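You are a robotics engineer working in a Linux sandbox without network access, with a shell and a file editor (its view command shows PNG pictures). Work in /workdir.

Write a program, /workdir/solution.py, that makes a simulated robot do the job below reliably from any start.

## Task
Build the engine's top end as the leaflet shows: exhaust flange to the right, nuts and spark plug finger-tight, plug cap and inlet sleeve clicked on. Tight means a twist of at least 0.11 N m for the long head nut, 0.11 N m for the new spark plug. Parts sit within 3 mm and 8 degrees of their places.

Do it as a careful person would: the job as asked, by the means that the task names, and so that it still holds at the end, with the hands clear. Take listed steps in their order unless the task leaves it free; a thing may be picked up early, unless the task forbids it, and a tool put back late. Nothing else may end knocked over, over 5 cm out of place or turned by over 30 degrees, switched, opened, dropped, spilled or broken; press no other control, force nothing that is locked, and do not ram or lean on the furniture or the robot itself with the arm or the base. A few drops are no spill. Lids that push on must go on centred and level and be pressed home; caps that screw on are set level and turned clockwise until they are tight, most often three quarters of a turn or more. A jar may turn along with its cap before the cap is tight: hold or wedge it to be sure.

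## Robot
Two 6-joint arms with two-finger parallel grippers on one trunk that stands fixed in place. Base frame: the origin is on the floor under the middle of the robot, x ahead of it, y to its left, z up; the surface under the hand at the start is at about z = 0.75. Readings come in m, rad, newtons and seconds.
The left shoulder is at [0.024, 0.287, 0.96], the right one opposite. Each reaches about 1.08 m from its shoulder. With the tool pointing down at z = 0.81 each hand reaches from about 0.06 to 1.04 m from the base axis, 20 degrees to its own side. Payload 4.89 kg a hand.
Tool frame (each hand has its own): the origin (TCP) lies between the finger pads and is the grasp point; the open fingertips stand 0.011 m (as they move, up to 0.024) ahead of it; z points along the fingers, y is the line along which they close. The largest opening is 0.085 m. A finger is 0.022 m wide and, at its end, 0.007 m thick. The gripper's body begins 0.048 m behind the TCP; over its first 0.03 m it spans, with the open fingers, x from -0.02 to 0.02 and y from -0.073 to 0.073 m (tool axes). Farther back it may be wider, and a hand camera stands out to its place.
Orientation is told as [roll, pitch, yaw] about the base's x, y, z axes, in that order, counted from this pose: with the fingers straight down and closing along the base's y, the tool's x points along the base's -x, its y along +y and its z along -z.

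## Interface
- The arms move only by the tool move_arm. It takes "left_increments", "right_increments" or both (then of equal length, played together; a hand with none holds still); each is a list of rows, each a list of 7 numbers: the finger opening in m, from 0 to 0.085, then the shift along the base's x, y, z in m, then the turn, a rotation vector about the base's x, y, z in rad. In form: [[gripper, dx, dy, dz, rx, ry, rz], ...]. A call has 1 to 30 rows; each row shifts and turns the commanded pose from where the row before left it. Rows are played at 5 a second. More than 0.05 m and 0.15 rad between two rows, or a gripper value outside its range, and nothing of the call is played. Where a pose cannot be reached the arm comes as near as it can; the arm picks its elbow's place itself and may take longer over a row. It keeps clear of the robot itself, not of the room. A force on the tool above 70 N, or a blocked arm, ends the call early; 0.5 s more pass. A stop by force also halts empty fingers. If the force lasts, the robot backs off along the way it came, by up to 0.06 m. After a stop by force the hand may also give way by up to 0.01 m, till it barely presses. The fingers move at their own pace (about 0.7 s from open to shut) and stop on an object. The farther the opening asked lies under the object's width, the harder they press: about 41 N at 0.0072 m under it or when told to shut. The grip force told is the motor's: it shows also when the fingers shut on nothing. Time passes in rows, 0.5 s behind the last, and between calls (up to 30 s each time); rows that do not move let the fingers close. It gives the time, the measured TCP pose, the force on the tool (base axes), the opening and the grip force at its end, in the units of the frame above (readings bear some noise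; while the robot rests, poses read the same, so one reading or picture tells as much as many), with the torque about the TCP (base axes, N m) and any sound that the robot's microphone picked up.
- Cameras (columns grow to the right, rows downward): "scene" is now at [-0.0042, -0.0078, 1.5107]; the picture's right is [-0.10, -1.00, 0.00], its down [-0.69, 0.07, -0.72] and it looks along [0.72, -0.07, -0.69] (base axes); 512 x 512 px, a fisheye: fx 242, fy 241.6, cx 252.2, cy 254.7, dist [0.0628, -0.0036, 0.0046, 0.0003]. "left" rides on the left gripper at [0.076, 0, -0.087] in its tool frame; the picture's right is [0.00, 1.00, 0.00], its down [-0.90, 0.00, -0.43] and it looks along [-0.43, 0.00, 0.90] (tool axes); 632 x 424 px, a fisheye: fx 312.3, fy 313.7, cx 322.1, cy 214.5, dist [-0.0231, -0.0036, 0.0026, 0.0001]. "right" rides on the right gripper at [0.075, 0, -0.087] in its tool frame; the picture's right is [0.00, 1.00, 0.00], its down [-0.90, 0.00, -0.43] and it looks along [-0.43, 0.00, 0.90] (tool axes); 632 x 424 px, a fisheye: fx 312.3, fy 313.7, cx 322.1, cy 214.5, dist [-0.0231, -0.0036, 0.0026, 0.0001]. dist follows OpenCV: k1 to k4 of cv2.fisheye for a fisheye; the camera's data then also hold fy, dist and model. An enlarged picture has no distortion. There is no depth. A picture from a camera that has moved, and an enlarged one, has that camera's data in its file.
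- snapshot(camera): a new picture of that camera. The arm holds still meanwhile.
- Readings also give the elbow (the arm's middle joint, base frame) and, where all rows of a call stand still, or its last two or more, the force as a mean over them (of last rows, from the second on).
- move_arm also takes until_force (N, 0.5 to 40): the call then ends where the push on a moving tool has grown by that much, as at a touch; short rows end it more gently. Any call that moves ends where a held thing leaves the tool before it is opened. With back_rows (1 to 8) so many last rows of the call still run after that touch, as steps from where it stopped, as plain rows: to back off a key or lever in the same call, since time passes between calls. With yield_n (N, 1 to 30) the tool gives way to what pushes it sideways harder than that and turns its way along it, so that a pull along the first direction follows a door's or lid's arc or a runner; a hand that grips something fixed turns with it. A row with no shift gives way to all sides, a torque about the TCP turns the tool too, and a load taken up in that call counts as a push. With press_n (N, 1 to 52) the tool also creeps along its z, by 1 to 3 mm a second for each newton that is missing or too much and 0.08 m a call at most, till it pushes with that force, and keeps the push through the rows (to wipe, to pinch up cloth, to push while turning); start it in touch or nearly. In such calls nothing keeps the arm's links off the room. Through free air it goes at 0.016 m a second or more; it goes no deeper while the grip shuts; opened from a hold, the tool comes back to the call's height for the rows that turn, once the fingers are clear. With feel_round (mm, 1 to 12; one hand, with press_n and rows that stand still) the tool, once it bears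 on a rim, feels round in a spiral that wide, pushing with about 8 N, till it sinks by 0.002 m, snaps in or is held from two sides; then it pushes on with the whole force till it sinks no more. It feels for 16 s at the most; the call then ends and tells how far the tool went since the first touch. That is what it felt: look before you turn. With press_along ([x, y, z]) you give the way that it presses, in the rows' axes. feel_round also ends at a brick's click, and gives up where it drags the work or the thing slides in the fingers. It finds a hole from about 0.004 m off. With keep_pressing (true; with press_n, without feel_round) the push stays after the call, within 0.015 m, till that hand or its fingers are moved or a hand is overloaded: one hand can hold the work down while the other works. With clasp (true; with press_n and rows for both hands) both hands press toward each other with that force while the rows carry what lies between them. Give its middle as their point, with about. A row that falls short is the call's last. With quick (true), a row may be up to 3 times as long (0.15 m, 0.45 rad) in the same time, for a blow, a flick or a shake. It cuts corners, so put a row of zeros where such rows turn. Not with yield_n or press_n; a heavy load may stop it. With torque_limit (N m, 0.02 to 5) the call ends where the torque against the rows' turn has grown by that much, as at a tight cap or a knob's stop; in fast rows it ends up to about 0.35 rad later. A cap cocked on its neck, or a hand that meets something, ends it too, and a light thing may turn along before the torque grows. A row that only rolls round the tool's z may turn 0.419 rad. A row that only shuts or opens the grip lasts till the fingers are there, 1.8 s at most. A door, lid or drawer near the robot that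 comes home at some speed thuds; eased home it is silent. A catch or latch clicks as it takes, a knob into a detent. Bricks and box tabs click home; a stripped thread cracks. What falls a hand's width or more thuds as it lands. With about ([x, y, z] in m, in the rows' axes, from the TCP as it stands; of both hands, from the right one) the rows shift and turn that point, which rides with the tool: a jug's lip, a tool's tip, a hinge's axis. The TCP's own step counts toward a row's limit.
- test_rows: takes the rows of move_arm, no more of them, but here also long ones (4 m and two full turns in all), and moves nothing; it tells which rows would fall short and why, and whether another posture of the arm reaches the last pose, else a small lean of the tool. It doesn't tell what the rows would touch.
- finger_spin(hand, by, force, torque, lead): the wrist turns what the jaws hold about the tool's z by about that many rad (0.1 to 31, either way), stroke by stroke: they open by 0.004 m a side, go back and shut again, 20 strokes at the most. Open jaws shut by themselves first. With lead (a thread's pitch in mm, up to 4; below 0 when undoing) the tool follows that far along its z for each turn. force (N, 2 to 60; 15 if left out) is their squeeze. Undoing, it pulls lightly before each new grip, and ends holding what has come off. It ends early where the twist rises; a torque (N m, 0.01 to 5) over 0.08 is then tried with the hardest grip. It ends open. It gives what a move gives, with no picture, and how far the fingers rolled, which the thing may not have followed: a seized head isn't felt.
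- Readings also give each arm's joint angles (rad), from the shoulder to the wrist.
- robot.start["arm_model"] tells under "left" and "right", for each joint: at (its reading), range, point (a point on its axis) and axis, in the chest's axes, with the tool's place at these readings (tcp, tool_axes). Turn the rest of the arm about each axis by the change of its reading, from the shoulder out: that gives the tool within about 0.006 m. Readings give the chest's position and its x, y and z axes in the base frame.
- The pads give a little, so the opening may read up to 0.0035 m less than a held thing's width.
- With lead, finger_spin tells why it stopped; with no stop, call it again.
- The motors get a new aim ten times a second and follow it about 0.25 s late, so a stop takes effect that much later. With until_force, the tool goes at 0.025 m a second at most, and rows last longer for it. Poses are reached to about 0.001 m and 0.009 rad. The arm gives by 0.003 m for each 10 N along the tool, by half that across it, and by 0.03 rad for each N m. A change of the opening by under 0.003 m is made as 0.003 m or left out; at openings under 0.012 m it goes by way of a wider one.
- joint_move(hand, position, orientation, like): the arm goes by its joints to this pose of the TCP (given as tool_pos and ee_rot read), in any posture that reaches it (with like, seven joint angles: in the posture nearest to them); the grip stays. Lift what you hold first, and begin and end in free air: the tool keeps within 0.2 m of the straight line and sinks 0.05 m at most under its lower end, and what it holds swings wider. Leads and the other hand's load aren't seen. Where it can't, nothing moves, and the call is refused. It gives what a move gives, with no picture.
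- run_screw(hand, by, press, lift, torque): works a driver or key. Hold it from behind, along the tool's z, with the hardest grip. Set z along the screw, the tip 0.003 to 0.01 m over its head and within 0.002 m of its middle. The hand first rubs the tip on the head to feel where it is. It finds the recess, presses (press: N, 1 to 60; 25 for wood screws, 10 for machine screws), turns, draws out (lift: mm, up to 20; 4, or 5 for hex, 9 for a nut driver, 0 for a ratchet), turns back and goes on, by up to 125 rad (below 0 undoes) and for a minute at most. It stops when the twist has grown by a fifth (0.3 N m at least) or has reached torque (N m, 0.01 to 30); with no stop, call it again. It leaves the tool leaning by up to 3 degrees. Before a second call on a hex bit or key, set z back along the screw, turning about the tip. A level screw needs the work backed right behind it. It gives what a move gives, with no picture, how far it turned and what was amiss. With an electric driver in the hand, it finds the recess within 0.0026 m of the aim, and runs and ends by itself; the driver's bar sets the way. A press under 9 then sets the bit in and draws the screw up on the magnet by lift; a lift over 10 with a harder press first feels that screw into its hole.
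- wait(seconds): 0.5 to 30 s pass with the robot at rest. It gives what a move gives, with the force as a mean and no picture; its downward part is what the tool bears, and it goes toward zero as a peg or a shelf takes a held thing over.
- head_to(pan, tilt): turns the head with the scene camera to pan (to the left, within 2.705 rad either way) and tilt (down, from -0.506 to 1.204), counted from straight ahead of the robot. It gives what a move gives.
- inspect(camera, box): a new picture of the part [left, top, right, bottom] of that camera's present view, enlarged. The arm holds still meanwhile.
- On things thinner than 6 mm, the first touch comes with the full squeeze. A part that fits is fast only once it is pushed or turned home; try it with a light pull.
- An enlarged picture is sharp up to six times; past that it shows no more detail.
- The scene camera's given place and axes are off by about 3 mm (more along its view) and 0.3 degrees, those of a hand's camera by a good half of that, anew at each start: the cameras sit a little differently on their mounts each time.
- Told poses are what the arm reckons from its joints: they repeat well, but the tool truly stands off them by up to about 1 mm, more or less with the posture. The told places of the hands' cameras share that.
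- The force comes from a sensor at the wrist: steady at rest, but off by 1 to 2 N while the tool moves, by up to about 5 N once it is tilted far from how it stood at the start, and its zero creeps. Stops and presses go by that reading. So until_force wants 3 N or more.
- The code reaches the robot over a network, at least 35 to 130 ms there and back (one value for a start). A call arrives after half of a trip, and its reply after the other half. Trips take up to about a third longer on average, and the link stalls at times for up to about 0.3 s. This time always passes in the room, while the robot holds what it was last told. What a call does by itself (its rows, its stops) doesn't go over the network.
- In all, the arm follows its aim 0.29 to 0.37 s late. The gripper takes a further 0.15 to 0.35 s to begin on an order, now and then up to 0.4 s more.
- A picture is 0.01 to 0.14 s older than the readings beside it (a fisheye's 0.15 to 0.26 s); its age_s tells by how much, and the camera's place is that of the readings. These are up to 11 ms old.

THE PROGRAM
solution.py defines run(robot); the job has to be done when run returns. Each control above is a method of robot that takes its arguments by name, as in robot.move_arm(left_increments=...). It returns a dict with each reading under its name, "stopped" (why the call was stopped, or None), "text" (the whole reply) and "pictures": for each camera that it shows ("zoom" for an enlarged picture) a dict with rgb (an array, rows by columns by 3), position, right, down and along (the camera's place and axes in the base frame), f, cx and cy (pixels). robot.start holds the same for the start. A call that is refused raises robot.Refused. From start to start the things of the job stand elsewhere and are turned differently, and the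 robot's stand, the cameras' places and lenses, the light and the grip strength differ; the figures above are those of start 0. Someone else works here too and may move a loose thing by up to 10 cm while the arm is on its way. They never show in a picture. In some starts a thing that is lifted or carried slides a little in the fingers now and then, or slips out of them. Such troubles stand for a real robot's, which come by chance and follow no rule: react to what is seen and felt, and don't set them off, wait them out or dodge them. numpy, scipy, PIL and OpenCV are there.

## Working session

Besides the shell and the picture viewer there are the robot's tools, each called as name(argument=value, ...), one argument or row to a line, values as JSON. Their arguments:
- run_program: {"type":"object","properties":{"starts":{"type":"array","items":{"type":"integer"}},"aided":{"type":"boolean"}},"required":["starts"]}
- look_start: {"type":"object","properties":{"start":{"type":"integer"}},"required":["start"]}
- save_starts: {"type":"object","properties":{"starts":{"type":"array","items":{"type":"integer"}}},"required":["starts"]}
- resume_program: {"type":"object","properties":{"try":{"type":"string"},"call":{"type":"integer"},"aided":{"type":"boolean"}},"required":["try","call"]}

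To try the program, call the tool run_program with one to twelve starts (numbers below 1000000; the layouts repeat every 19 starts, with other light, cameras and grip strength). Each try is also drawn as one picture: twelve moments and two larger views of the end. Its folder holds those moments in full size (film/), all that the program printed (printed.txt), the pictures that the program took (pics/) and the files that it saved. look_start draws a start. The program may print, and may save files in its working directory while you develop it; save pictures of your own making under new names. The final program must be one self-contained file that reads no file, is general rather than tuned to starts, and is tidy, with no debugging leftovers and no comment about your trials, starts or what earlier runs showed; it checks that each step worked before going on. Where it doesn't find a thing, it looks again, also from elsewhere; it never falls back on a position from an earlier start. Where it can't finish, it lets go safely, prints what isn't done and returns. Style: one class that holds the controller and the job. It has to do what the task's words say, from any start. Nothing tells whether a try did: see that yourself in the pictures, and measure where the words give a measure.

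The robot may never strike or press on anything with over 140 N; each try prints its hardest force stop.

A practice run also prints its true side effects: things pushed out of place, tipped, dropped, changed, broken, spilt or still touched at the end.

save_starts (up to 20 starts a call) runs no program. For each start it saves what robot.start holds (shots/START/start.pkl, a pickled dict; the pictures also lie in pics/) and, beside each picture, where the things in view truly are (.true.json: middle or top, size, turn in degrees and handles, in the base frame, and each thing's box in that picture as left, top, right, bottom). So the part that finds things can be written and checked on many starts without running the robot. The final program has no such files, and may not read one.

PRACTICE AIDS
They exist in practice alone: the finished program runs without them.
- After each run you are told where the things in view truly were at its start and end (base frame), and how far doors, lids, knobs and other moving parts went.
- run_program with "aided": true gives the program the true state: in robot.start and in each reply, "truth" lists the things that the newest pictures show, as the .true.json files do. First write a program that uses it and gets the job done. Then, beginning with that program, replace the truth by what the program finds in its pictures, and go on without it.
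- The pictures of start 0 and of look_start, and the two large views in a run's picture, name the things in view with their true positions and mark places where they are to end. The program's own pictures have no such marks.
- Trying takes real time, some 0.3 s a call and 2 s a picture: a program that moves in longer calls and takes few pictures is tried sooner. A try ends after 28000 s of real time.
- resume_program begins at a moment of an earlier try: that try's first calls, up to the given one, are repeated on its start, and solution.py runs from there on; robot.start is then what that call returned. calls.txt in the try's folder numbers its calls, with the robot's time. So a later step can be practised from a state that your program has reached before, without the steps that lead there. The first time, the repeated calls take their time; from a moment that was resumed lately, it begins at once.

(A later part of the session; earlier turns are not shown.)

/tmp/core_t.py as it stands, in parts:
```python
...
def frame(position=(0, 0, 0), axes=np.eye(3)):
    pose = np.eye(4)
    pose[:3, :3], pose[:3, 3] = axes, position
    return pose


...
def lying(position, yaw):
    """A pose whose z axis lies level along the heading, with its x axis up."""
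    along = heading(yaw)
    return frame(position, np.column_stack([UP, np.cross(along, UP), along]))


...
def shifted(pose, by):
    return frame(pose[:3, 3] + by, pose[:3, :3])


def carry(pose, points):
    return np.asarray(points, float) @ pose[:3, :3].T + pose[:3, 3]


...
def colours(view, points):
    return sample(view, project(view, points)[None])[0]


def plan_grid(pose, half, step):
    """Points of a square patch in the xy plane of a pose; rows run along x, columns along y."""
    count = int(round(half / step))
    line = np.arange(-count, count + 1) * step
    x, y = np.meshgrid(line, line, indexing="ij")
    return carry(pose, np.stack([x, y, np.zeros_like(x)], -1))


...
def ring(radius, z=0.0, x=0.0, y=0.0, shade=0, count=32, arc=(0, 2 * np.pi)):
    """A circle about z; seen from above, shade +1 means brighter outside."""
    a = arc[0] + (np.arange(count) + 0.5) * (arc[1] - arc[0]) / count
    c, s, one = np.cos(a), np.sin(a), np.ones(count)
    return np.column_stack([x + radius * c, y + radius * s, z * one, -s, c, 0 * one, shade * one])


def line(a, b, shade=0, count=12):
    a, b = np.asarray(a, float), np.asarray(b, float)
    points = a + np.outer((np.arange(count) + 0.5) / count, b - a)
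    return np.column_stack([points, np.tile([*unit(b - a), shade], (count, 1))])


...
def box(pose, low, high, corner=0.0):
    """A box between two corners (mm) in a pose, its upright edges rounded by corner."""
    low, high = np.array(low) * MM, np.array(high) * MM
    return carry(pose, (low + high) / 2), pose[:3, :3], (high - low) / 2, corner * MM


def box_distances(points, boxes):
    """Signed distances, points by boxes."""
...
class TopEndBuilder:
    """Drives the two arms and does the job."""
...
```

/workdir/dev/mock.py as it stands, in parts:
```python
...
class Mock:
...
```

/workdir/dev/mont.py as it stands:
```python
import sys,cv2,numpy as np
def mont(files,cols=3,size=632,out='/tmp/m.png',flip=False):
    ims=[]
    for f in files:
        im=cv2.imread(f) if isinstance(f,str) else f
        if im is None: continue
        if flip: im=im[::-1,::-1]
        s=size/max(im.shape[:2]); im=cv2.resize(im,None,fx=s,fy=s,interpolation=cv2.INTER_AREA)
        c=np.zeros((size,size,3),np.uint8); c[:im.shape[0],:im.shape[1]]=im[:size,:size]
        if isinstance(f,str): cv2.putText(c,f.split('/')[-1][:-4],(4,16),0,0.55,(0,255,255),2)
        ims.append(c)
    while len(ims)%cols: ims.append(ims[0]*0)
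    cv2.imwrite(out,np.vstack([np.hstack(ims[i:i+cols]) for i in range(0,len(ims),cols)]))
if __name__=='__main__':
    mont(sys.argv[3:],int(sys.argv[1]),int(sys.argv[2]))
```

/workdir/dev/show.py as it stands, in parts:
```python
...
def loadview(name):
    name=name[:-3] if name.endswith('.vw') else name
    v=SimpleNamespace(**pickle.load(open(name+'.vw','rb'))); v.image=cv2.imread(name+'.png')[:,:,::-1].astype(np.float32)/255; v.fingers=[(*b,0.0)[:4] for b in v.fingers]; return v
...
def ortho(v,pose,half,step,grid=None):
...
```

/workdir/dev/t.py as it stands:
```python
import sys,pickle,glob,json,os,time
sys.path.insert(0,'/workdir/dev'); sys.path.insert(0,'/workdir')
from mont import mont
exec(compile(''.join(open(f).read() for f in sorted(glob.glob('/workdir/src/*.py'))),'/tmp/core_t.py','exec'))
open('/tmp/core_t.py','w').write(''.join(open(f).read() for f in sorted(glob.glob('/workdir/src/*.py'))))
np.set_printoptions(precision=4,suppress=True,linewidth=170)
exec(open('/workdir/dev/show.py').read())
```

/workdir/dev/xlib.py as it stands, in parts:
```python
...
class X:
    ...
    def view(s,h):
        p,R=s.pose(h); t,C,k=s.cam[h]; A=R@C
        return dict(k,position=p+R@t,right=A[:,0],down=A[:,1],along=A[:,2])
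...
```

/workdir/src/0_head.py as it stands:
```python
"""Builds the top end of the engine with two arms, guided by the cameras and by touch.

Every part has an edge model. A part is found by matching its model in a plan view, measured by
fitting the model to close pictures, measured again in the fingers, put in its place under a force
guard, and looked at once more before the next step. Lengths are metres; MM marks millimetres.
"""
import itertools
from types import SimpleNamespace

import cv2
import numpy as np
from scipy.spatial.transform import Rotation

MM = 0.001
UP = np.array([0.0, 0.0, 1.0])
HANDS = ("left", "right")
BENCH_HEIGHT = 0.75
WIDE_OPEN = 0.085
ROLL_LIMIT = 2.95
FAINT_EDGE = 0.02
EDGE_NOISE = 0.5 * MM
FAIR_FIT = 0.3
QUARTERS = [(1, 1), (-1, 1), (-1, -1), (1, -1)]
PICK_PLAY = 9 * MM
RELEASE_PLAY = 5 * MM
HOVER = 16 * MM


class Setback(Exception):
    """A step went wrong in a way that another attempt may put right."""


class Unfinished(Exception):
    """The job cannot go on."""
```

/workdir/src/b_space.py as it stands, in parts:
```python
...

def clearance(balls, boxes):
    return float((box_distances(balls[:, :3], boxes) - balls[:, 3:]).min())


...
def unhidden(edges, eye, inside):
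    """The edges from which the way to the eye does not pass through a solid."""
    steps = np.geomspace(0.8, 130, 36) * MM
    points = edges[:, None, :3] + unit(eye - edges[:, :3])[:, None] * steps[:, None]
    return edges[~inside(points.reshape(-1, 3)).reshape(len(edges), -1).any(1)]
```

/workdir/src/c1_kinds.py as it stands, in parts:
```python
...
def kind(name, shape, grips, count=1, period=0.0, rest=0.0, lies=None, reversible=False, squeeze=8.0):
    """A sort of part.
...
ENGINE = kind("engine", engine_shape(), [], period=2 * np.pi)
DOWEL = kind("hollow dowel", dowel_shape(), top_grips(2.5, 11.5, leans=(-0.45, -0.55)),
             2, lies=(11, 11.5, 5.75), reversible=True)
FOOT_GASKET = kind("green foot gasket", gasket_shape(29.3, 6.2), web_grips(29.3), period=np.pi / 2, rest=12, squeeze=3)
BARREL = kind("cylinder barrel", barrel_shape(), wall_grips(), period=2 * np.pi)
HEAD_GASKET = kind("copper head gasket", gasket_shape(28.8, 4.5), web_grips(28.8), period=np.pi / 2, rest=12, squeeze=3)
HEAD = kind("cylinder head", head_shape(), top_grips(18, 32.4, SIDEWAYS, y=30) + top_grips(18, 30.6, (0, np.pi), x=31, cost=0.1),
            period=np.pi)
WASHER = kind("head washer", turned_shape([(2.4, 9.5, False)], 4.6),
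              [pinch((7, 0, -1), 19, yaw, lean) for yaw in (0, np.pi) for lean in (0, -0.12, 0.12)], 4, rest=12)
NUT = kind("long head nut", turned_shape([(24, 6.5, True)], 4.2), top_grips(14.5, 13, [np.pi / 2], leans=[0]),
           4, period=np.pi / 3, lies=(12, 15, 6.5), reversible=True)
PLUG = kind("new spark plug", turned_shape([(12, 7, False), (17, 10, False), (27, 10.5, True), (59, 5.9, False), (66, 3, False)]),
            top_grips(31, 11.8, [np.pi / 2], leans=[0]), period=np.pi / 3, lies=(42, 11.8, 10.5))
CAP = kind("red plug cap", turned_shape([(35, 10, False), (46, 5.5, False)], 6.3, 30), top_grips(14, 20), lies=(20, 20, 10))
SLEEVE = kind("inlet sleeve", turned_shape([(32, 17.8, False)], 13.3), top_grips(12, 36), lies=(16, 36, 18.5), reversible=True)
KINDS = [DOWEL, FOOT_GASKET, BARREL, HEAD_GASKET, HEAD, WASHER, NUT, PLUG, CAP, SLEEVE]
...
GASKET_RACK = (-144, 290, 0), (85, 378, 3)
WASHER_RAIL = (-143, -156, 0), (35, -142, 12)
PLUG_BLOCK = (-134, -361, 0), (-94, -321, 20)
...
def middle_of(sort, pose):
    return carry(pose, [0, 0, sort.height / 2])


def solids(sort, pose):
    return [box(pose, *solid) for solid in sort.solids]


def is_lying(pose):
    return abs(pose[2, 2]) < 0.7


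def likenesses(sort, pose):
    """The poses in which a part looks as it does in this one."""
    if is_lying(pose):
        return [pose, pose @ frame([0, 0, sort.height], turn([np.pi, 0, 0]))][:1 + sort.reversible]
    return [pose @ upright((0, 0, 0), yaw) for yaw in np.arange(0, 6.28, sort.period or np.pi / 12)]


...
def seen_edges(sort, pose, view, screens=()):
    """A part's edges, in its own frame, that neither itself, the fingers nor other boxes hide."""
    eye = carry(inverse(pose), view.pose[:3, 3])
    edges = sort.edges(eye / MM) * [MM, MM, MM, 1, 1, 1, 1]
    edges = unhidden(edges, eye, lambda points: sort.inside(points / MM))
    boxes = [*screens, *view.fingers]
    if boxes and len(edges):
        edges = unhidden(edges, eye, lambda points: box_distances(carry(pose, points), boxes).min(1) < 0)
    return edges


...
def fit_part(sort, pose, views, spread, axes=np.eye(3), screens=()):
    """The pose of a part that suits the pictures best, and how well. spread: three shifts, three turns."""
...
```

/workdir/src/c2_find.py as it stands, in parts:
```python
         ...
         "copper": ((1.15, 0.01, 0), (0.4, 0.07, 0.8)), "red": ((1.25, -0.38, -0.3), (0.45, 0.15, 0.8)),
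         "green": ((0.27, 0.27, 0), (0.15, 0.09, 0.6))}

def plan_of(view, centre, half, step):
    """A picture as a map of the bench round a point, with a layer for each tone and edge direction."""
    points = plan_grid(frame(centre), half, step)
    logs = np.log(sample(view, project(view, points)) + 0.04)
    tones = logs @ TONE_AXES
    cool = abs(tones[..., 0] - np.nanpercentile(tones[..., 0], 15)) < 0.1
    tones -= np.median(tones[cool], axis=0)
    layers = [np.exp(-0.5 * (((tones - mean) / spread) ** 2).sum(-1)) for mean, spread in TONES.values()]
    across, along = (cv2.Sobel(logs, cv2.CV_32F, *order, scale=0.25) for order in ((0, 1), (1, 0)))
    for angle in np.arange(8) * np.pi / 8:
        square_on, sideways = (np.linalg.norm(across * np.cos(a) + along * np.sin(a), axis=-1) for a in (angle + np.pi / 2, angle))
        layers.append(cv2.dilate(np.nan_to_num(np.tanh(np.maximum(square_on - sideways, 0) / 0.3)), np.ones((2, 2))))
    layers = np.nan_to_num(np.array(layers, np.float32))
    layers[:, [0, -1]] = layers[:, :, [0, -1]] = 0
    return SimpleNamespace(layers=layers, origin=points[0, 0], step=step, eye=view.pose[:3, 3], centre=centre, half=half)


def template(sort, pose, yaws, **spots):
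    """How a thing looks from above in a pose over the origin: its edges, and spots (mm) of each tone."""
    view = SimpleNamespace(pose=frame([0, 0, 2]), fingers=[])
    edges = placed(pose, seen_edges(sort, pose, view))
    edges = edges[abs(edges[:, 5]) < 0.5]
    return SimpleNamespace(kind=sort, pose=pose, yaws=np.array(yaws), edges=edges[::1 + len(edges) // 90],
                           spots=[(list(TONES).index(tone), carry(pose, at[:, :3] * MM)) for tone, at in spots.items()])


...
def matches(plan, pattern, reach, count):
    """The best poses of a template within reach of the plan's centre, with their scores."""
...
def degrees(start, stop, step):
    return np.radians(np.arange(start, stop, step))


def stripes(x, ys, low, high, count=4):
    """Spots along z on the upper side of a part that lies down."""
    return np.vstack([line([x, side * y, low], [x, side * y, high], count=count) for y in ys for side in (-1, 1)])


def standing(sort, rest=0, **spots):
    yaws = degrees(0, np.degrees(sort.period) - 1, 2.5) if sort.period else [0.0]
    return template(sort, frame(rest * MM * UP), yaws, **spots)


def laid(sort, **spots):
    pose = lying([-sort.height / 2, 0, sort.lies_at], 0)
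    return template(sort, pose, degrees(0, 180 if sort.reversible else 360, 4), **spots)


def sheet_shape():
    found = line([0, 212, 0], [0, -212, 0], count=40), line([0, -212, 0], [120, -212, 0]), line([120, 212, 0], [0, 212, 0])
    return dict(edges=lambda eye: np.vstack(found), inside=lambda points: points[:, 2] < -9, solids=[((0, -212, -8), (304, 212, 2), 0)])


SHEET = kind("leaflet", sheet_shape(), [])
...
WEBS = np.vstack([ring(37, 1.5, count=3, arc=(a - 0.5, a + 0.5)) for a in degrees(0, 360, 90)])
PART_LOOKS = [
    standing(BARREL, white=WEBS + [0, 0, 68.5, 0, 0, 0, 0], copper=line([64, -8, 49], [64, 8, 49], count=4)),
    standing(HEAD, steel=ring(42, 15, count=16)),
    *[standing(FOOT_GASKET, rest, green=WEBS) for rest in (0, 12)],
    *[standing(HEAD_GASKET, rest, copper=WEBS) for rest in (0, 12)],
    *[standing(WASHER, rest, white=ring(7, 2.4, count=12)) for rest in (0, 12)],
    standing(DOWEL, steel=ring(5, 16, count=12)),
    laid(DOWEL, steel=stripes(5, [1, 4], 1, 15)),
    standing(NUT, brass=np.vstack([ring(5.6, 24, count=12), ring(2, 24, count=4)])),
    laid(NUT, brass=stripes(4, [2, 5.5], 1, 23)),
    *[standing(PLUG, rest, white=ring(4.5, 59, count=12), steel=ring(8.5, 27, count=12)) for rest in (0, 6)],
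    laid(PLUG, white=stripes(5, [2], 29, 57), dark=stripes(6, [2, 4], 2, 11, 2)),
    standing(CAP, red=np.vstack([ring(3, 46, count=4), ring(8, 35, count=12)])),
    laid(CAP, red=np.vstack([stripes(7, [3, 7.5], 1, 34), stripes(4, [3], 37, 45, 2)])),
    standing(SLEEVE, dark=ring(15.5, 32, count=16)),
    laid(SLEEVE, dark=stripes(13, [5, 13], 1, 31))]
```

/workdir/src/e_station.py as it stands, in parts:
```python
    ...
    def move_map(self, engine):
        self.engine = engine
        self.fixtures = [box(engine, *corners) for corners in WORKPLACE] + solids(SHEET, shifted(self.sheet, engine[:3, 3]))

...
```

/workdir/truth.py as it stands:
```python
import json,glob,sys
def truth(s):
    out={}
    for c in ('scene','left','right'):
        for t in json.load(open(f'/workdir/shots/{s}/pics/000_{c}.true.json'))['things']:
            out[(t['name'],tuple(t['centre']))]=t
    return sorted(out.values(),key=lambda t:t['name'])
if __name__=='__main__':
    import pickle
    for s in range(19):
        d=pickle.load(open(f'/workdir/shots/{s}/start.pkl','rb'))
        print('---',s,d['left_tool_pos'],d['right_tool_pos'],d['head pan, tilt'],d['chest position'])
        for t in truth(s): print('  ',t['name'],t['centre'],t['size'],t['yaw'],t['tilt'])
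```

```bash
cd /workdir && python3 - <<'EOF'
p='src/c2_find.py'; s=open(p).read()
s=s.replace('''def template(sort, pose, yaws, **spots):''','''def blank_out(plan, boxes):
    """Wipe from a plan what the boxes cover."""
    for middle, axes, half, _ in boxes:
        corners = middle + (np.array(list(itertools.product((-1, 1), repeat=3))) * half) @ axes.T - plan.eye
        flat = plan.eye[:2] + corners[:, :2] * (plan.origin[2] - plan.eye[2]) / np.minimum(corners[:, 2:], -0.01)
        hull = cv2.convexHull(np.rint((flat - plan.origin[:2]) / plan.step)[:, ::-1].astype(np.int32))
        for layer in plan.layers:
            cv2.fillConvexPoly(layer, hull, 0)


def template(sort, pose, yaws, **spots):''')
open(p,'w').write(s)
p='src/c1_kinds.py'; s=open(p).read()
s=s.replace('''def is_lying(pose):''','''def is_large(sort):
    return sort.high[0] > 0.04


def is_lying(pose):''')
s=s.replace('''def likenesses(sort, pose):''','''def footing(sort, pose):
    """Points under a part, on the level that it rests on, and how high its pose stands over that level."""
    if is_lying(pose):
        return carry(pose, [[0, 0, share * sort.height] for share in (0.3, 0.7)]), sort.lies_at
    return carry(pose, ring(0.7 * sort.high[1], count=8)[:, :3]), 0.0


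def likenesses(sort, pose):''')
open(p,'w').write(s)
EOF
cat > src/e2_survey.py <<'EOF'

    # ------------------------------------------------------------ keeping track of the loose parts

    def rested(self, sort, pose, eye):
        """A sighted pose, moved along the line of sight until the part rests on what lies under it."""
        low = [b for b in self.fixtures + solids(ENGINE, self.engine) if b[0][2] + b[2][2] < self.engine[2, 3] + 0.0125]
        top = middle_of(sort, pose) + UP * (sort.lies_at if is_lying(pose) else sort.height / 2) * 0.7
        options = []
        for level in sorted({round(b[0][2] + b[2][2], 4) for b in low} | {self.engine[2, 3] + 6 * MM}):
            rise = level + footing(sort, pose)[1] - pose[2, 3]
            moved = shifted(pose, (eye - top) * rise / (eye - top)[2])
            feet = footing(sort, moved)[0] * [1, 1, 0] + (level - 0.5 * MM) * UP
            borne = np.mean(box_distances(feet, low).min(1) < 1.5 * MM)
            if sort is PLUG and abs(level - self.engine[2, 3] - 6 * MM) < 0.1 * MM:
                borne = not is_lying(pose) and box_distances(feet, [box(self.engine, *PLUG_BLOCK)]).max() < 0
            elif abs(level - self.engine[2, 3] - 6 * MM) < 0.1 * MM:
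                borne = 0
            if borne > (0.2 if sort.rest else 0.7):
                options.append(moved)
        return options[-1] if options else None

    def sightings(self, view, centre, reach, large):
        """The large or the small loose parts that a picture shows within reach of a point."""
        plan = plan_of(view, centre, reach + (0.08 if large else 0.04), (2 if large else 0.8) * MM)
        blank_out(plan, self.screens(view, large))
        for pattern in PART_LOOKS:
            sort = pattern.kind
            left = sort.count - sum(part.kind is sort for part in self.fitted)
            for score, pose in matches(plan, pattern, reach, left + 1) if left and is_large(sort) == large else []:
                pose = self.rested(sort, pose, plan.eye) if score > FAIR_MATCH else None
                if pose is not None:
                    pose, quality = fit_part(sort, pose, [view], [1.5 * MM, 1.5 * MM, 0.3 * MM, 0, 0, 0.05])
                    yield SimpleNamespace(kind=sort, pose=pose, eye=plan.eye, score=np.sqrt(score * quality), match=score, quality=quality)

    def screens(self, view, large):
        """The boxes that may hide a large or a small part in a picture."""
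        tall = [b for b in self.fixtures[1:-2] + self.fixtures[-1:] + solids(ENGINE, self.engine) if b[2][2] > 8 * MM]
        parts = self.fitted + [part for part in self.loose if is_large(part.kind) and not large]
        return tall + view.fingers + [b for part in parts for b in solids(part.kind, part.pose)]

    def take_stock(self, view, centre, reach):
        """Bring the list of loose parts up to date with a picture."""
        eye = view.pose[:3, 3]
        for large in (True, False):
            screens = self.screens(view, large)

            def in_plain_sight(part):
                middle = middle_of(part.kind, part.pose)
                rim = middle + ring(part.kind.radius, count=8)[:, :3]
                return (is_large(part.kind) == large and abs(middle - centre)[:2].max() < reach - 0.01
                        and not np.isnan(colours(view, rim)).any() and not hidden(rim, eye, screens).any())

            seen = [part for part in self.sightings(view, centre, reach, large) if part.score > FAIR_SIGHTING]
            self.loose = distinct(seen + [part for part in self.loose if not in_plain_sight(part)])
EOF
cat >> src/c2_find.py <<'EOF'


def hidden(points, eye, boxes):
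    """Which points the boxes hide from an eye."""
    sight = points[:, None] + (eye - points)[:, None] * np.geomspace(0.004, 1, 60)[:, None]
    return box_distances(sight.reshape(-1, 3), boxes).min(1).reshape(len(points), -1).min(1) < 0


def distinct(parts):
    """Sighted parts without those that are a larger or clearer one seen again or mistaken."""
    kept = []
    for part in sorted(parts, key=lambda part: -part.score - is_large(part.kind)):
        middle = middle_of(part.kind, part.pose)
        core = carry(part.pose, [[0, 0, share * part.kind.height] for share in (0.25, 0.5, 0.75)])
        if is_large(part.kind):
            core = middle + ring(0.025, count=8)[:, :3]
        for other in kept:
            boxes = solids(other.kind, other.pose)
            if box_distances(core, boxes).min() < 2 * MM or hidden(middle[None], part.eye, boxes)[0]:
                break
        else:
            kept.append(part)
    return kept
EOF
git mv 2>/dev/null; mv src/e_station.py src/e1_station.py
sed -i 's/^FAIR_FIT = 0.3/FAIR_FIT = 0.3\nFAIR_MATCH = 0.22\nFAIR_SIGHTING = 0.3/' src/0_head.py
cat > dev/d4.py <<'EOF'
from t import *
from mock import Mock
from truth import truth
EXTRA={3:[('hollow dowel',.867,-.169)],6:[('hollow dowel',.847,-.222)],7:[('hollow dowel',.956,-.238)],10:[('hollow dowel',.93,-.124)]}
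for s in map(int,sys.argv[1:]):
    T=[(t['name'],np.array(t['centre']),t['tilt']>45) for t in truth(s)]+[(n,np.array([x,y,.758]),False) for n,x,y in EXTRA.get(s,[])]
    b=TopEndBuilder(Mock(s)); t0=time.time()
    for f in sorted(glob.glob(f'/workdir/runs/013_start{s}/s??.vw')):
        v=loadview(f); b.sheet=v.sheet; b.move_map(v.engine); b.take_stock(v,v.aim,.13)
    print('== start',s,len(b.loose),round(time.time()-t0)); good=[]
    for p in b.loose:
        m=middle_of(p.kind,p.pose); d=min([np.linalg.norm(c-m) for n,c,l in T if n==p.kind.name and l==is_lying(p.pose)],default=1)
        if d>(.009 if p.kind is BARREL else .0035): print('   ?',p.kind.name,'LS'[not is_lying(p.pose)],np.round((m-b.engine[:3,3])*1000),round(p.match,2),round(p.quality,2),round(d*1000,1))
        else: good.append(f'{p.kind.name.split()[-1]} {p.match:.2f}/{p.quality:.2f}')
    print('   ',*sorted(good))
    for K in KINDS:
        n=sum(p.kind is K for p in b.loose)
        if n!=K.count: print('   COUNT',K.name,n)
    pickle.dump([(p.kind.name,p.pose) for p in b.loose]+[('engine',b.engine),('sheet',b.sheet)],open(f'/tmp/loose{s}.pkl','wb'))
EOF
(python3 dev/d4.py 1 3 6 7 9 > /tmp/a.txt 2>&1 & python3 dev/d4.py 10 11 12 13 14 > /tmp/b.txt 2>&1; wait); cat /tmp/a.txt /tmp/b.txt
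```

```text
== start 1 18 55
   ? copper head gasket S [-90. 334.   5.] 0.55 0.22 8.0
   ? hollow dowel L [-141. -341.    6.] 0.47 0.53 1000
   ? inlet sleeve S [  50. -373.   16.] 0.45 0.44 1000
    barrel 0.78/0.97 cap 0.64/0.69 dowel 0.64/0.56 dowel 0.73/0.56 gasket 0.84/0.73 head 0.59/0.68 nut 0.46/0.50 nut 0.46/0.52 nut 0.47/0.50 nut 0.56/0.57 plug 0.65/0.37 washer 0.46/0.56 washer 0.65/0.68 washer 0.74/0.66 washer 0.75/0.72
   COUNT hollow dowel 3
== start 3 17 51
    barrel 0.78/0.89 cap 0.74/0.43 dowel 0.78/0.92 dowel 0.79/0.70 gasket 0.50/0.98 gasket 0.81/0.94 head 0.28/0.66 nut 0.28/0.42 nut 0.45/0.38 nut 0.49/0.49 nut 0.73/0.41 plug 0.64/0.57 sleeve 0.48/0.44 washer 0.40/0.59 washer 0.79/0.63 washer 0.84/0.55 washer 0.89/0.57
== start 6 16 53
   ? hollow dowel L [-120. -151.   18.] 0.53 0.18 1000
    barrel 0.63/0.73 cap 0.88/0.54 dowel 0.72/0.70 gasket 0.40/0.81 gasket 0.82/0.79 head 0.32/0.39 nut 0.35/0.40 nut 0.54/0.46 nut 0.57/0.53 nut 0.58/0.50 plug 0.65/0.48 washer 0.37/0.56 washer 0.82/0.53 washer 0.86/0.71 washer 0.87/0.63
   COUNT inlet sleeve 0
== start 7 16 51
   ? hollow dowel S [   7. -152.   20.] 0.83 0.42 128.5
   ? hollow dowel L [ -80. -150.   18.] 0.44 0.23 1000
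    barrel 0.75/0.98 cap 0.79/0.53 gasket 0.38/0.79 gasket 0.84/0.69 head 0.40/0.52 nut 0.54/0.47 nut 0.54/0.58 nut 0.62/0.40 nut 0.65/0.45 plug 0.63/0.44 sleeve 0.66/0.29 washer 0.73/0.69 washer 0.76/0.68 washer 0.79/0.65
   COUNT head washer 3
== start 9 17 57
   ? inlet sleeve S [ -37. -378.   16.] 0.63 0.43 1000
   ? hollow dowel L [-164. -319.    6.] 0.62 0.4 1000
   ? hollow dowel L [-149. -313.    6.] 0.6 0.39 1000
   ? hollow dowel L [-134. -308.    6.] 0.55 0.41 1000
    barrel 0.53/0.88 cap 0.72/0.37 dowel 0.72/0.70 gasket 0.47/0.99 gasket 0.82/0.93 head 0.78/0.63 nut 0.40/0.47 nut 0.42/0.42 nut 0.71/0.46 washer 0.26/0.56 washer 0.75/0.72 washer 0.80/0.58 washer 0.82/0.58
   COUNT hollow dowel 4
   COUNT long head nut 3
   COUNT new spark plug 0
== start 10 15 49
   ? hollow dowel S [   6. -153.   20.] 0.66 0.45 179.0
   ? long head nut L [-20.  67.  12.] 0.32 0.49 191.1
    barrel 0.66/0.96 dowel 0.65/0.52 gasket 0.37/0.81 gasket 0.82/0.78 head 0.30/0.57 nut 0.40/0.46 nut 0.47/0.24 nut 0.60/0.40 plug 0.64/0.45 sleeve 0.75/0.50 washer 0.65/0.71 washer 0.71/0.64 washer 0.83/0.62
   COUNT head washer 3
   COUNT red plug cap 0
== start 11 16 59
   ? inlet sleeve S [  51. -465.   16.] 0.7 0.51 1000
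   ? hollow dowel S [-128.  303.   11.] 0.54 0.23 407.3
   ? hollow dowel L [-56. 163.   5.] 0.58 0.16 1000
    cap 0.77/0.34 dowel 0.64/0.52 dowel 0.73/0.56 gasket 0.82/0.84 head 0.25/0.43 nut 0.43/0.53 nut 0.52/0.42 nut 0.69/0.33 plug 0.51/0.36 washer 0.30/0.55 washer 0.75/0.67 washer 0.78/0.72 washer 0.81/0.60
   COUNT hollow dowel 4
   COUNT cylinder barrel 0
   COUNT copper head gasket 0
   COUNT long head nut 3
== start 12 28 60
   ? green foot gasket S [ 31. 336.   5.] 0.76 0.19 8.2
   ? hollow dowel S [ -4. 202.   8.] 0.89 0.5 330.9
   ? hollow dowel S [-26. 141.   8.] 0.89 0.5 266.5
   ? hollow dowel L [  54. -274.    6.] 0.78 0.43 1000
   ? hollow dowel L [  42. -304.    6.] 0.58 0.42 1000
   ? hollow dowel L [-20. 164.   6.] 0.64 0.36 1000
   ? inlet sleeve S [ 120. -304.   16.] 0.6 0.36 1000
   ? hollow dowel L [  4. 116.   6.] 0.66 0.28 1000
   ? inlet sleeve L [ -5. 132.  19.] 0.54 0.3 1000
   ? inlet sleeve L [-18. 173.  19.] 0.58 0.28 1000
   ? hollow dowel L [  4. 154.   6.] 0.69 0.22 1000
   ? hollow dowel L [ -78. -148.   18.] 0.52 0.2 1000
   ? hollow dowel L [137. 175.   6.] 0.46 0.22 1000
   ? inlet sleeve L [116. 161.  19.] 0.26 0.36 1000
   ? new spark plug S [  47. -275.   33.] 0.38 0.25 1000
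    barrel 0.59/0.99 cap 0.64/0.40 dowel 0.77/0.48 dowel 0.78/0.50 gasket 0.45/0.93 nut 0.44/0.46 nut 0.66/0.41 nut 0.67/0.54 nut 0.71/0.45 washer 0.45/0.62 washer 0.82/0.62 washer 0.90/0.73 washer 0.93/0.70
   COUNT hollow dowel 11
   COUNT cylinder head 0
   COUNT inlet sleeve 4
== start 13 18 56
   ? copper head gasket S [-92. 335.   5.] 0.54 0.2 8.1
   ? hollow dowel L [ 68. 201.   6.] 0.66 0.71 1000
   ? hollow dowel S [ 59. 163.   8.] 0.93 0.5 359.3
   ? inlet sleeve S [  89. -377.   16.] 0.52 0.4 1000
   ? inlet sleeve L [ 47. 193.  19.] 0.28 0.59 1000
   ? head washer S [-122. -208.    1.] 0.22 0.44 61.9
    barrel 0.81/0.90 cap 0.72/0.49 dowel 0.79/0.39 gasket 0.85/0.84 nut 0.46/0.55 nut 0.54/0.52 nut 0.63/0.40 plug 0.69/0.47 washer 0.58/0.62 washer 0.70/0.63 washer 0.73/0.51 washer 0.75/0.61
   COUNT hollow dowel 3
   COUNT cylinder head 0
   COUNT head washer 5
   COUNT long head nut 3
   COUNT inlet sleeve 2
== start 14 17 55
   ? hollow dowel L [ 132. -107.    6.] 0.37 0.36 1000
   ? hollow dowel L [ -76. -150.   18.] 0.5 0.2 1000
    barrel 0.76/0.82 cap 0.68/0.52 dowel 0.73/0.30 dowel 0.74/0.50 gasket 0.52/0.78 gasket 0.85/0.69 head 0.59/0.63 nut 0.62/0.35 nut 0.63/0.47 nut 0.72/0.38 plug 0.62/0.31 washer 0.54/0.57 washer 0.59/0.57 washer 0.82/0.55 washer 0.95/0.57
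   COUNT hollow dowel 4
   COUNT long head nut 3
   COUNT inlet sleeve 0
```

```bash
cd /workdir && cat > dev/d5.py <<'EOF'
from t import *
from mock import Mock
ims=[]
for a in sys.argv[1:]:
    s,n=a.split(':'); v=loadview(f'/workdir/runs/013_start{s}/s{n}'); b=TopEndBuilder(Mock(int(s))); b.sheet=v.sheet; b.move_map(v.engine)
    plan=plan_of(v,v.aim,.2,.0008); blank_out(plan,b.screens(v,True))
    im=ortho(v,frame(v.aim),.2,.0008); m=(plan.layers.sum(0)==0)[::-1,::-1]; im[m]=im[m]//2+np.uint8([0,0,100]); cv2.putText(im,a,(5,20),0,.7,(0,255,255),2); ims.append(im)
mont(ims,4,500)
EOF
python3 dev/d5.py 12:03 12:02 12:04 11:04 6:07 14:07 9:08 10:07
```

```text
(no output)
```

View /tmp/m.png

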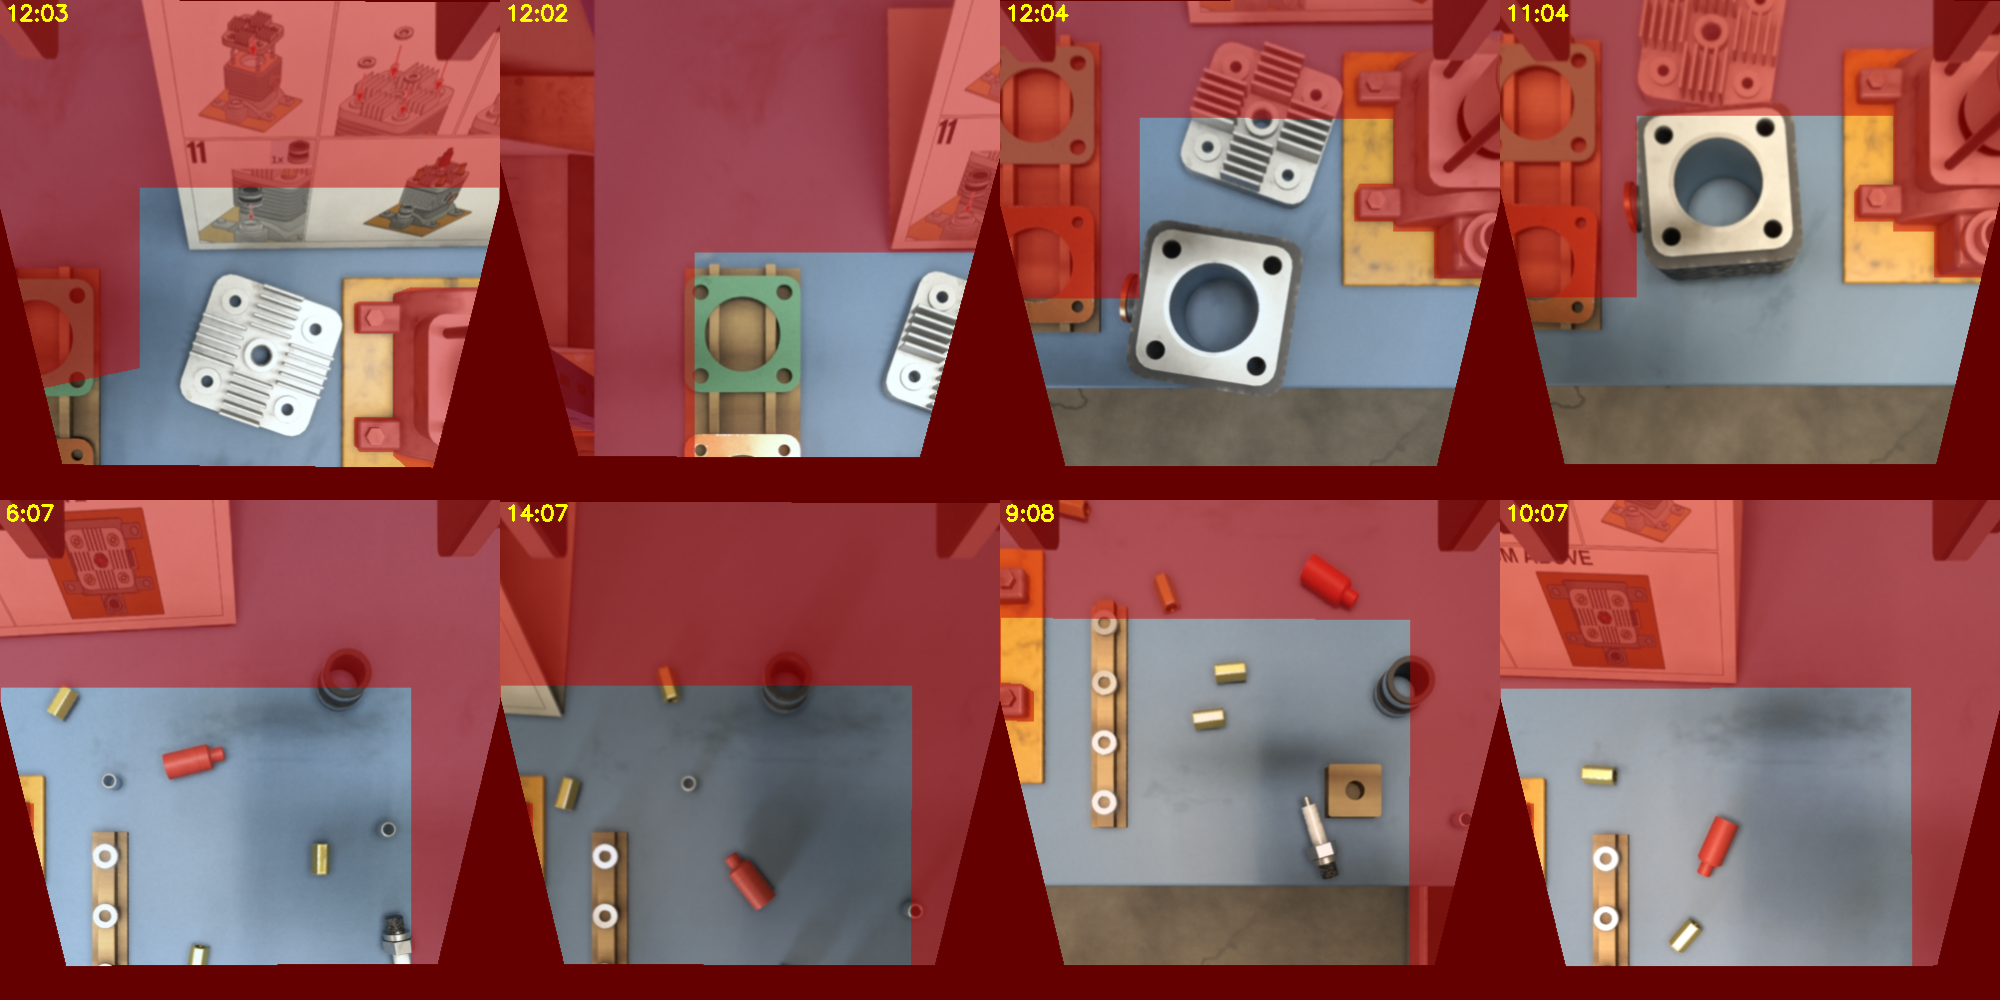

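```bash
cd /workdir && python3 - <<'EOF'
p='src/c2_find.py'; s=open(p).read()
a=s.index('def blank_out'); b=s.index('def template')
s=s[:a]+'''def blank_out(plan, boxes):
    """Wipe from a plan what the boxes hide."""
    points = plan_grid(frame(plan.centre), plan.half, 2 * MM)
    clear = ~hidden(points.reshape(-1, 3), plan.eye, boxes).reshape(points.shape[:2])
    plan.layers *= cv2.resize(clear.astype(np.float32), plan.layers.shape[1:])


'''+s[b:]
a=s.index('def hidden('); b=s.index('def distinct')
s=s[:a]+s[b:]
s=s.replace('''         "green": ((0.27, 0.27, 0), (0.15, 0.09, 0.6))}''','''         "green": ((0.27, 0.27, 0), (0.15, 0.09, 0.6)), "wood": ((0.88, 0.09, 0), (0.25, 0.07, 0.7))}''')
s=s.replace('''    across, along = (cv2''','''    layers[0] = np.maximum(layers[0], 0.5 * layers[-1])
    across, along = (cv2''')
a=s.index('def stripes'); b=s.index('def sheet_shape')
s=s[:a]+'''def stripes(x, ys, low, high, count=4):
    """Spots along z on the upper side of a part that lies down."""
    return np.vstack([line([x, side * y, low], [x, side * y, high], count=count) for y in ys for side in (-1, 1)])


def standing(sort, rest=0, holder=None, usual=True, **spots):
    """The template of an upright part, on the bench or at a height in its holder."""
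    yaws = degrees(0, np.degrees(sort.period) - 1, 2.5) if sort.period else [0.0]
    return SimpleNamespace(**vars(template(sort, frame(rest * MM * UP), yaws, **spots)), holder=holder, usual=usual)


def laid(sort, usual=True, **spots):
    """The template of a part on its side, with the bench all round it."""
    out, length = sort.high[0] / MM + 3.5, sort.height / MM
    rim = np.vstack([stripes(0, [out], 0, length), *[line([0, -3, z], [0, 3, z], count=3) for z in (-4.5, length + 4.5)]])
    pattern = template(sort, lying([-sort.height / 2, 0, sort.lies_at], 0), degrees(0, 180 if sort.reversible else 360, 4), **spots, bench=rim)
    return SimpleNamespace(**vars(pattern), holder=None, usual=usual)


'''+s[b:]
a=s.index('PART_LOOKS = ['); b=s.index('def distinct')
s=s[:a]+'''PART_LOOKS = [
    standing(FOOT_GASKET, 12, GASKET_RACK, green=WEBS),
    standing(HEAD_GASKET, 12, GASKET_RACK, copper=WEBS),
    standing(BARREL, white=WEBS + [0, 0, 68.5, 0, 0, 0, 0], copper=line([64, -8, 49], [64, 8, 49], count=4)),
    standing(HEAD, steel=ring(42, 15, count=16), bench=ring(72, 12, count=16)),
    standing(FOOT_GASKET, usual=False, green=WEBS),
    standing(HEAD_GASKET, usual=False, copper=WEBS, bench=ring(20, count=8)),
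    standing(WASHER, 12, WASHER_RAIL, white=ring(7, 2.4, count=12), wood=ring(1.5, count=4)),
    standing(PLUG, 6, PLUG_BLOCK, white=ring(4.5, 59, count=12), steel=ring(8.5, 27, count=12)),
    laid(CAP, red=np.vstack([stripes(7, [3, 7.5], 1, 34), stripes(4, [3], 37, 45, 2)])),
    standing(CAP, red=np.vstack([ring(3, 46, count=4), ring(8, 35, count=12)]), bench=ring(15, 35, count=12)),
    laid(PLUG, white=stripes(5, [2], 29, 57), dark=stripes(6, [2, 4], 2, 11, 2)),
    standing(PLUG, white=ring(4.5, 59, count=12), steel=ring(8.5, 27, count=12), bench=ring(17, 22, count=12)),
    standing(SLEEVE, dark=ring(15.5, 32, count=16), bench=ring(24, 25, count=16)),
    laid(SLEEVE, usual=False, dark=stripes(13, [5, 13], 1, 31)),
    laid(NUT, brass=stripes(4, [2, 5.5], 1, 23)),
    standing(NUT, brass=np.vstack([ring(5.6, 24, count=12), ring(2, 24, count=4)]), bench=ring(12, 20, count=12)),
    standing(WASHER, usual=False, white=ring(7, 2.4, count=12), bench=np.vstack([ring(2, count=6), ring(13, count=8)])),
    standing(DOWEL, steel=ring(5, 16, count=12), bench=ring(8.5, 14, count=12)),
    laid(DOWEL, usual=False, steel=stripes(5, [1, 4], 1, 15))]


'''+s[b:]
s=s.replace("key=lambda part: -part.score - is_large(part.kind)","key=lambda part: -part.score * part.kind.radius ** 0.4")
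open(p,'w').write(s)
p='src/b_space.py'; s=open(p).read()
s=s.replace('''def clearance(''','''def hidden(points, eye, boxes):
    """Which points the boxes, taken with square corners, hide from an eye."""
    covered = np.zeros(len(points), bool)
    for middle, axes, half, _ in boxes:
        start, way = (eye - middle) @ axes, (points - eye) @ axes + 1e-12
        a, b = (-half - start) / way, (half - start) / way
        covered |= np.maximum(np.minimum(a, b).max(1), 0) < np.minimum(np.maximum(a, b).min(1), 0.998)
    return covered


def clearance(''')
open(p,'w').write(s)
p='src/c1_kinds.py'; s=open(p).read()
s=s.replace('''    boxes = [*screens, *view.fingers]
    if boxes and len(edges):
        edges = unhidden(edges, eye, lambda points: box_distances(carry(pose, points), boxes).min(1) < 0)
    return edges''','''    return edges[~hidden(carry(pose, edges[:, :3]), view.pose[:3, 3], [*screens, *view.fingers])]''')
a=s.index('def footing'); b=s.index('def likenesses')
s=s[:a]+s[b:]
open(p,'w').write(s)
EOF
cat > src/e2_survey.py <<'EOF'

    # ------------------------------------------------------------ keeping track of the loose parts

    def rested(self, pattern, pose, eye):
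        """A sighted pose, raised along the line of sight onto what lies under it; None if it cannot be there."""
        middle = middle_of(pattern.kind, pose)
        under = (middle * [1, 1, 0] + (self.engine[2, 3] + MM) * UP)[None]
        if pattern.holder:
            return pose if clearance(np.c_[under, 0], [box(self.engine, *pattern.holder)]) < 2 * MM else None
        bases = self.fixtures + solids(ENGINE, self.engine)
        if box_distances(under - 2 * MM * UP, bases[:1])[0, 0] > 0:
            return None
        level = max([b[0][2] + b[2][2] - self.engine[2, 3] for b, gap in zip(bases, box_distances(under, bases)[0]) if gap < 0], default=0)
        return shifted(pose, (eye - middle) * level / (eye - middle)[2]) if level < 5 * MM else None

    def screens(self, view, large):
        """The boxes that may hide a large or a small part in a picture."""
        tall = [b for b in self.fixtures[1:] + solids(ENGINE, self.engine) if b[2].max() > 0.2 or b[2][2] > 8 * MM and b[2][:2].max() > 0.021]
        parts = self.fitted + [part for part in self.loose if is_large(part.kind) and not large]
        return tall + view.fingers + [b for part in parts for b in solids(part.kind, part.pose)]

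    def take_stock(self, view, centre, reach, fallen=()):
        """Bring the list of loose parts up to date with a picture. Kinds in fallen may lie any way."""
        eye = view.pose[:3, 3]
        for large in (True, False):
            screens, seen = self.screens(view, large), []
            plan = plan_of(view, centre, reach + (0.08 if large else 0.04), (2 if large else 0.8) * MM)
            blank_out(plan, screens)

            def in_plain_sight(part, margin):
                middle = middle_of(part.kind, part.pose)
                rim = middle + ring(margin * part.kind.radius, count=8)[:, :3]
                return (is_large(part.kind) == large and abs(middle - centre)[:2].max() < reach + 0.01 * (1 - margin)
                        and not np.isnan(colours(view, rim)).any() and not hidden(rim, eye, screens).any())

            for pattern in PART_LOOKS:
                sort = pattern.kind
                left = sort.count - sum(part.kind is sort for part in self.fitted)
                if not left or is_large(sort) != large or not (pattern.usual or sort in fallen):
                    continue
                for score, pose in matches(plan, pattern, reach, left + 1):
                    part = SimpleNamespace(kind=sort, pose=self.rested(pattern, pose, eye), eye=eye, score=score)
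                    if score > FAIR_MATCH and part.pose is not None and in_plain_sight(part, 0.5):
                        seen.append(part)
            self.loose = distinct(seen + [part for part in self.loose if not in_plain_sight(part, 1.3)])
EOF
sed -i 's/round(p.match,2),round(p.quality,2)/round(p.score,2)/; s/{p.match:.2f}\/{p.quality:.2f}/{p.score:.2f}/' dev/d4.py
(python3 dev/d4.py 1 3 6 7 9 > /tmp/a.txt 2>&1 & python3 dev/d4.py 10 11 12 13 14 > /tmp/b.txt 2>&1; wait); cat /tmp/a.txt /tmp/b.txt
```

```text
== start 1 23 30
   ? inlet sleeve S [  50. -374.   16.] 0.58 1000
   ? new spark plug S [-142.  101.   33.] 0.24 1000
   ? red plug cap S [   2. -251.   23.] 0.27 1000
   ? new spark plug S [ -88. -165.   33.] 0.22 1000
   ? long head nut L [-94. -88.  10.] 0.24 55.2
   ? long head nut L [-102.   85.   10.] 0.22 164.1
   ? hollow dowel S [191. 229.   8.] 0.23 359.2
    barrel 0.78 cap 0.64 dowel 0.74 dowel 0.81 gasket 0.72 gasket 0.94 head 0.79 nut 0.55 nut 0.57 nut 0.61 nut 0.65 plug 0.62 washer 0.48 washer 0.57 washer 0.60 washer 0.70
   COUNT hollow dowel 3
   COUNT long head nut 6
   COUNT new spark plug 3
   COUNT red plug cap 2
== start 3 23 32
   ? new spark plug S [ 82. -93.  33.] 0.24 316.4
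   ? new spark plug S [-130. -165.   33.] 0.23 176.2
   ? new spark plug S [  73. -479.   33.] 0.22 234.3
   ? long head nut L [-96. -89.  10.] 0.25 25.8
   ? hollow dowel S [182. 120.   8.] 0.29 237.7
   ? long head nut L [ 70. -82.  10.] 0.24 116.2
    barrel 0.78 cap 0.76 dowel 0.85 dowel 0.86 gasket 0.73 gasket 0.92 head 0.73 nut 0.40 nut 0.58 nut 0.63 nut 0.76 plug 0.63 sleeve 0.57 washer 0.57 washer 0.60 washer 0.75 washer 0.80
   COUNT hollow dowel 3
   COUNT long head nut 6
   COUNT new spark plug 4
== start 6 27 30
   ? new spark plug S [  34. -378.   33.] 0.25 1000
   ? new spark plug S [  17. -134.   36.] 0.24 1000
   ? new spark plug S [ -66. -386.   33.] 0.24 1000
   ? hollow dowel S [ -94. -387.    8.] 0.39 129.6
   ? new spark plug S [-128. -134.   36.] 0.23 1000
   ? new spark plug S [ -89. -165.   33.] 0.23 1000
   ? new spark plug S [-129. -166.   33.] 0.23 1000
   ? long head nut L [-95. -89.  10.] 0.26 132.4
   ? long head nut L [-96.  91.  10.] 0.24 308.8
   ? long head nut S [   9. -329.   12.] 0.23 1000
    barrel 0.76 cap 0.87 dowel 0.77 dowel 0.79 gasket 0.63 gasket 0.92 head 0.79 nut 0.49 nut 0.67 nut 0.69 nut 0.69 plug 0.67 sleeve 0.72 washer 0.48 washer 0.60 washer 0.70 washer 0.73
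   COUNT hollow dowel 3
   COUNT long head nut 7
   COUNT new spark plug 7
== start 7 21 30
   ? cylinder barrel S [-86. 161.  34.] 0.81 9.2
   ? head washer S [  15. -147.   13.] 0.66 47.9
   ? new spark plug S [-157. -205.   33.] 0.25 1000
   ? new spark plug S [-129. -164.   33.] 0.23 1000
   ? hollow dowel S [ 93. -10.   8.] 0.37 113.9
   ? long head nut L [-97. -88.  10.] 0.23 114.8
    cap 0.75 dowel 0.76 dowel 0.76 gasket 0.61 gasket 0.93 head 0.69 nut 0.61 nut 0.65 nut 0.66 nut 0.68 plug 0.61 sleeve 0.57 washer 0.56 washer 0.67 washer 0.72
   COUNT hollow dowel 3
   COUNT long head nut 5
   COUNT new spark plug 3
== start 9 27 27
   ? cylinder barrel S [-108.  219.   34.] 0.83 10.0
   ? inlet sleeve S [ -36. -378.   16.] 0.69 1000
   ? red plug cap S [  37. -347.   23.] 0.32 1000
   ? red plug cap S [  16. -330.   23.] 0.27 1000
   ? red plug cap S [  39. -306.   23.] 0.26 1000
   ? hollow dowel S [ 97. -10.   8.] 0.38 47.2
   ? hollow dowel S [ 82. -15.   8.] 0.32 59.8
   ? long head nut L [71. 85.  9.] 0.28 209.1
   ? long head nut L [-96.  93.   9.] 0.25 295.7
   ? long head nut L [-96. -88.  10.] 0.25 145.1
   ? long head nut S [  23. -201.   12.] 0.24 1000
   ? hollow dowel S [-193. -526.    8.] 0.24 114.1
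    cap 0.74 dowel 0.68 dowel 0.77 gasket 0.71 gasket 0.92 head 0.80 nut 0.56 nut 0.61 nut 0.65 nut 0.78 plug 0.57 washer 0.51 washer 0.59 washer 0.72 washer 0.74
   COUNT hollow dowel 5
   COUNT long head nut 8
   COUNT red plug cap 4
== start 10 21 30
   ? hollow dowel S [ 95. -11.   8.] 0.4 11.5
   ? long head nut L [-103.   86.   12.] 0.26 171.0
   ? hollow dowel S [ 152. -245.    8.] 0.27 245.1
   ? long head nut L [-96. -89.  10.] 0.23 19.3
    barrel 0.71 cap 0.70 dowel 0.70 dowel 0.71 gasket 0.57 gasket 0.93 head 0.66 nut 0.47 nut 0.58 nut 0.58 nut 0.68 plug 0.67 sleeve 0.71 washer 0.53 washer 0.67 washer 0.73 washer 0.73
   COUNT hollow dowel 4
   COUNT long head nut 6
== start 11 22 29
   ? inlet sleeve S [  50. -465.   16.] 0.74 1000
   ? copper head gasket S [-91. 336.  12.] 0.56 3.9
   ? new spark plug S [ -89. -166.   33.] 0.22 1000
   ? long head nut L [-94. -89.  10.] 0.26 137.8
   ? long head nut L [-103.   85.    9.] 0.24 307.0
   ? long head nut L [ 71. -82.  10.] 0.23 66.6
   ? hollow dowel S [158. 167.   7.] 0.24 403.7
    barrel 0.81 cap 0.78 dowel 0.75 dowel 0.81 gasket 0.92 head 0.76 nut 0.55 nut 0.60 nut 0.66 nut 0.73 plug 0.54 washer 0.54 washer 0.59 washer 0.71 washer 0.75
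   COUNT hollow dowel 3
   COUNT long head nut 7
   COUNT new spark plug 2
== start 12 27 28
   ? cylinder head S [ 16. 164.  15.] 0.77 4.0
   ? inlet sleeve S [ 120. -303.   16.] 0.68 1000
   ? cylinder barrel S [ 16. 160.  35.] 0.39 151.8
   ? new spark plug S [ -90. -164.   33.] 0.25 1000
   ? new spark plug S [  -1. -364.   33.] 0.25 1000
   ? new spark plug S [-130. -134.   36.] 0.24 1000
   ? new spark plug S [-130. -164.   33.] 0.24 1000
   ? red plug cap S [  32. -221.   23.] 0.25 21.0
   ? hollow dowel S [  31. -312.    8.] 0.34 52.2
   ? hollow dowel S [ 81. -15.   8.] 0.32 244.4
   ? long head nut L [-96. -88.  10.] 0.22 117.0
   ? long head nut L [-104.   85.   10.] 0.22 230.7
    barrel 0.85 cap 0.61 dowel 0.75 dowel 0.83 gasket 0.71 gasket 0.92 nut 0.58 nut 0.68 nut 0.68 nut 0.70 plug 0.70 washer 0.54 washer 0.59 washer 0.70 washer 0.78
   COUNT hollow dowel 4
   COUNT cylinder barrel 2
   COUNT long head nut 6
   COUNT new spark plug 5
   COUNT red plug cap 2
== start 13 26 30
   ? inlet sleeve S [  88. -379.   16.] 0.59 1000
   ? cylinder barrel S [ 52. 190.  35.] 0.27 122.1
   ? new spark plug S [-128. -217.   33.] 0.3 1000
   ? hollow dowel S [94. -9.  8.] 0.45 183.5
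   ? new spark plug S [ -28. -363.   33.] 0.26 1000
   ? new spark plug S [ -89. -164.   33.] 0.23 1000
   ? new spark plug S [ 118. -418.   33.] 0.22 1000
   ? hollow dowel S [   4. -337.    8.] 0.36 147.2
   ? long head nut L [-104.   86.   10.] 0.24 341.2
   ? long head nut L [-97. -88.  10.] 0.22 181.4
   ? hollow dowel S [170. 221.   8.] 0.24 413.0
    barrel 0.86 cap 0.72 dowel 0.82 dowel 0.82 gasket 0.72 gasket 0.95 head 0.80 nut 0.61 nut 0.63 nut 0.71 plug 0.69 washer 0.53 washer 0.63 washer 0.63 washer 0.73
   COUNT hollow dowel 5
   COUNT cylinder barrel 2
   COUNT long head nut 5
   COUNT new spark plug 5
== start 14 22 26
   ? inlet sleeve S [ 147. -287.   16.] 0.71 1000
   ? cylinder barrel S [ 27. 250.  34.] 0.25 161.5
   ? new spark plug S [ -20. -397.   33.] 0.31 1000
   ? new spark plug S [  65. -219.   33.] 0.29 1000
   ? new spark plug S [ -89. -166.   33.] 0.26 1000
   ? new spark plug S [-128. -165.   33.] 0.22 1000
    barrel 0.76 cap 0.64 dowel 0.79 dowel 0.80 gasket 0.76 gasket 0.95 head 0.80 nut 0.60 nut 0.67 nut 0.68 nut 0.76 plug 0.57 washer 0.51 washer 0.62 washer 0.67 washer 0.79
   COUNT cylinder barrel 2
   COUNT new spark plug 5
```

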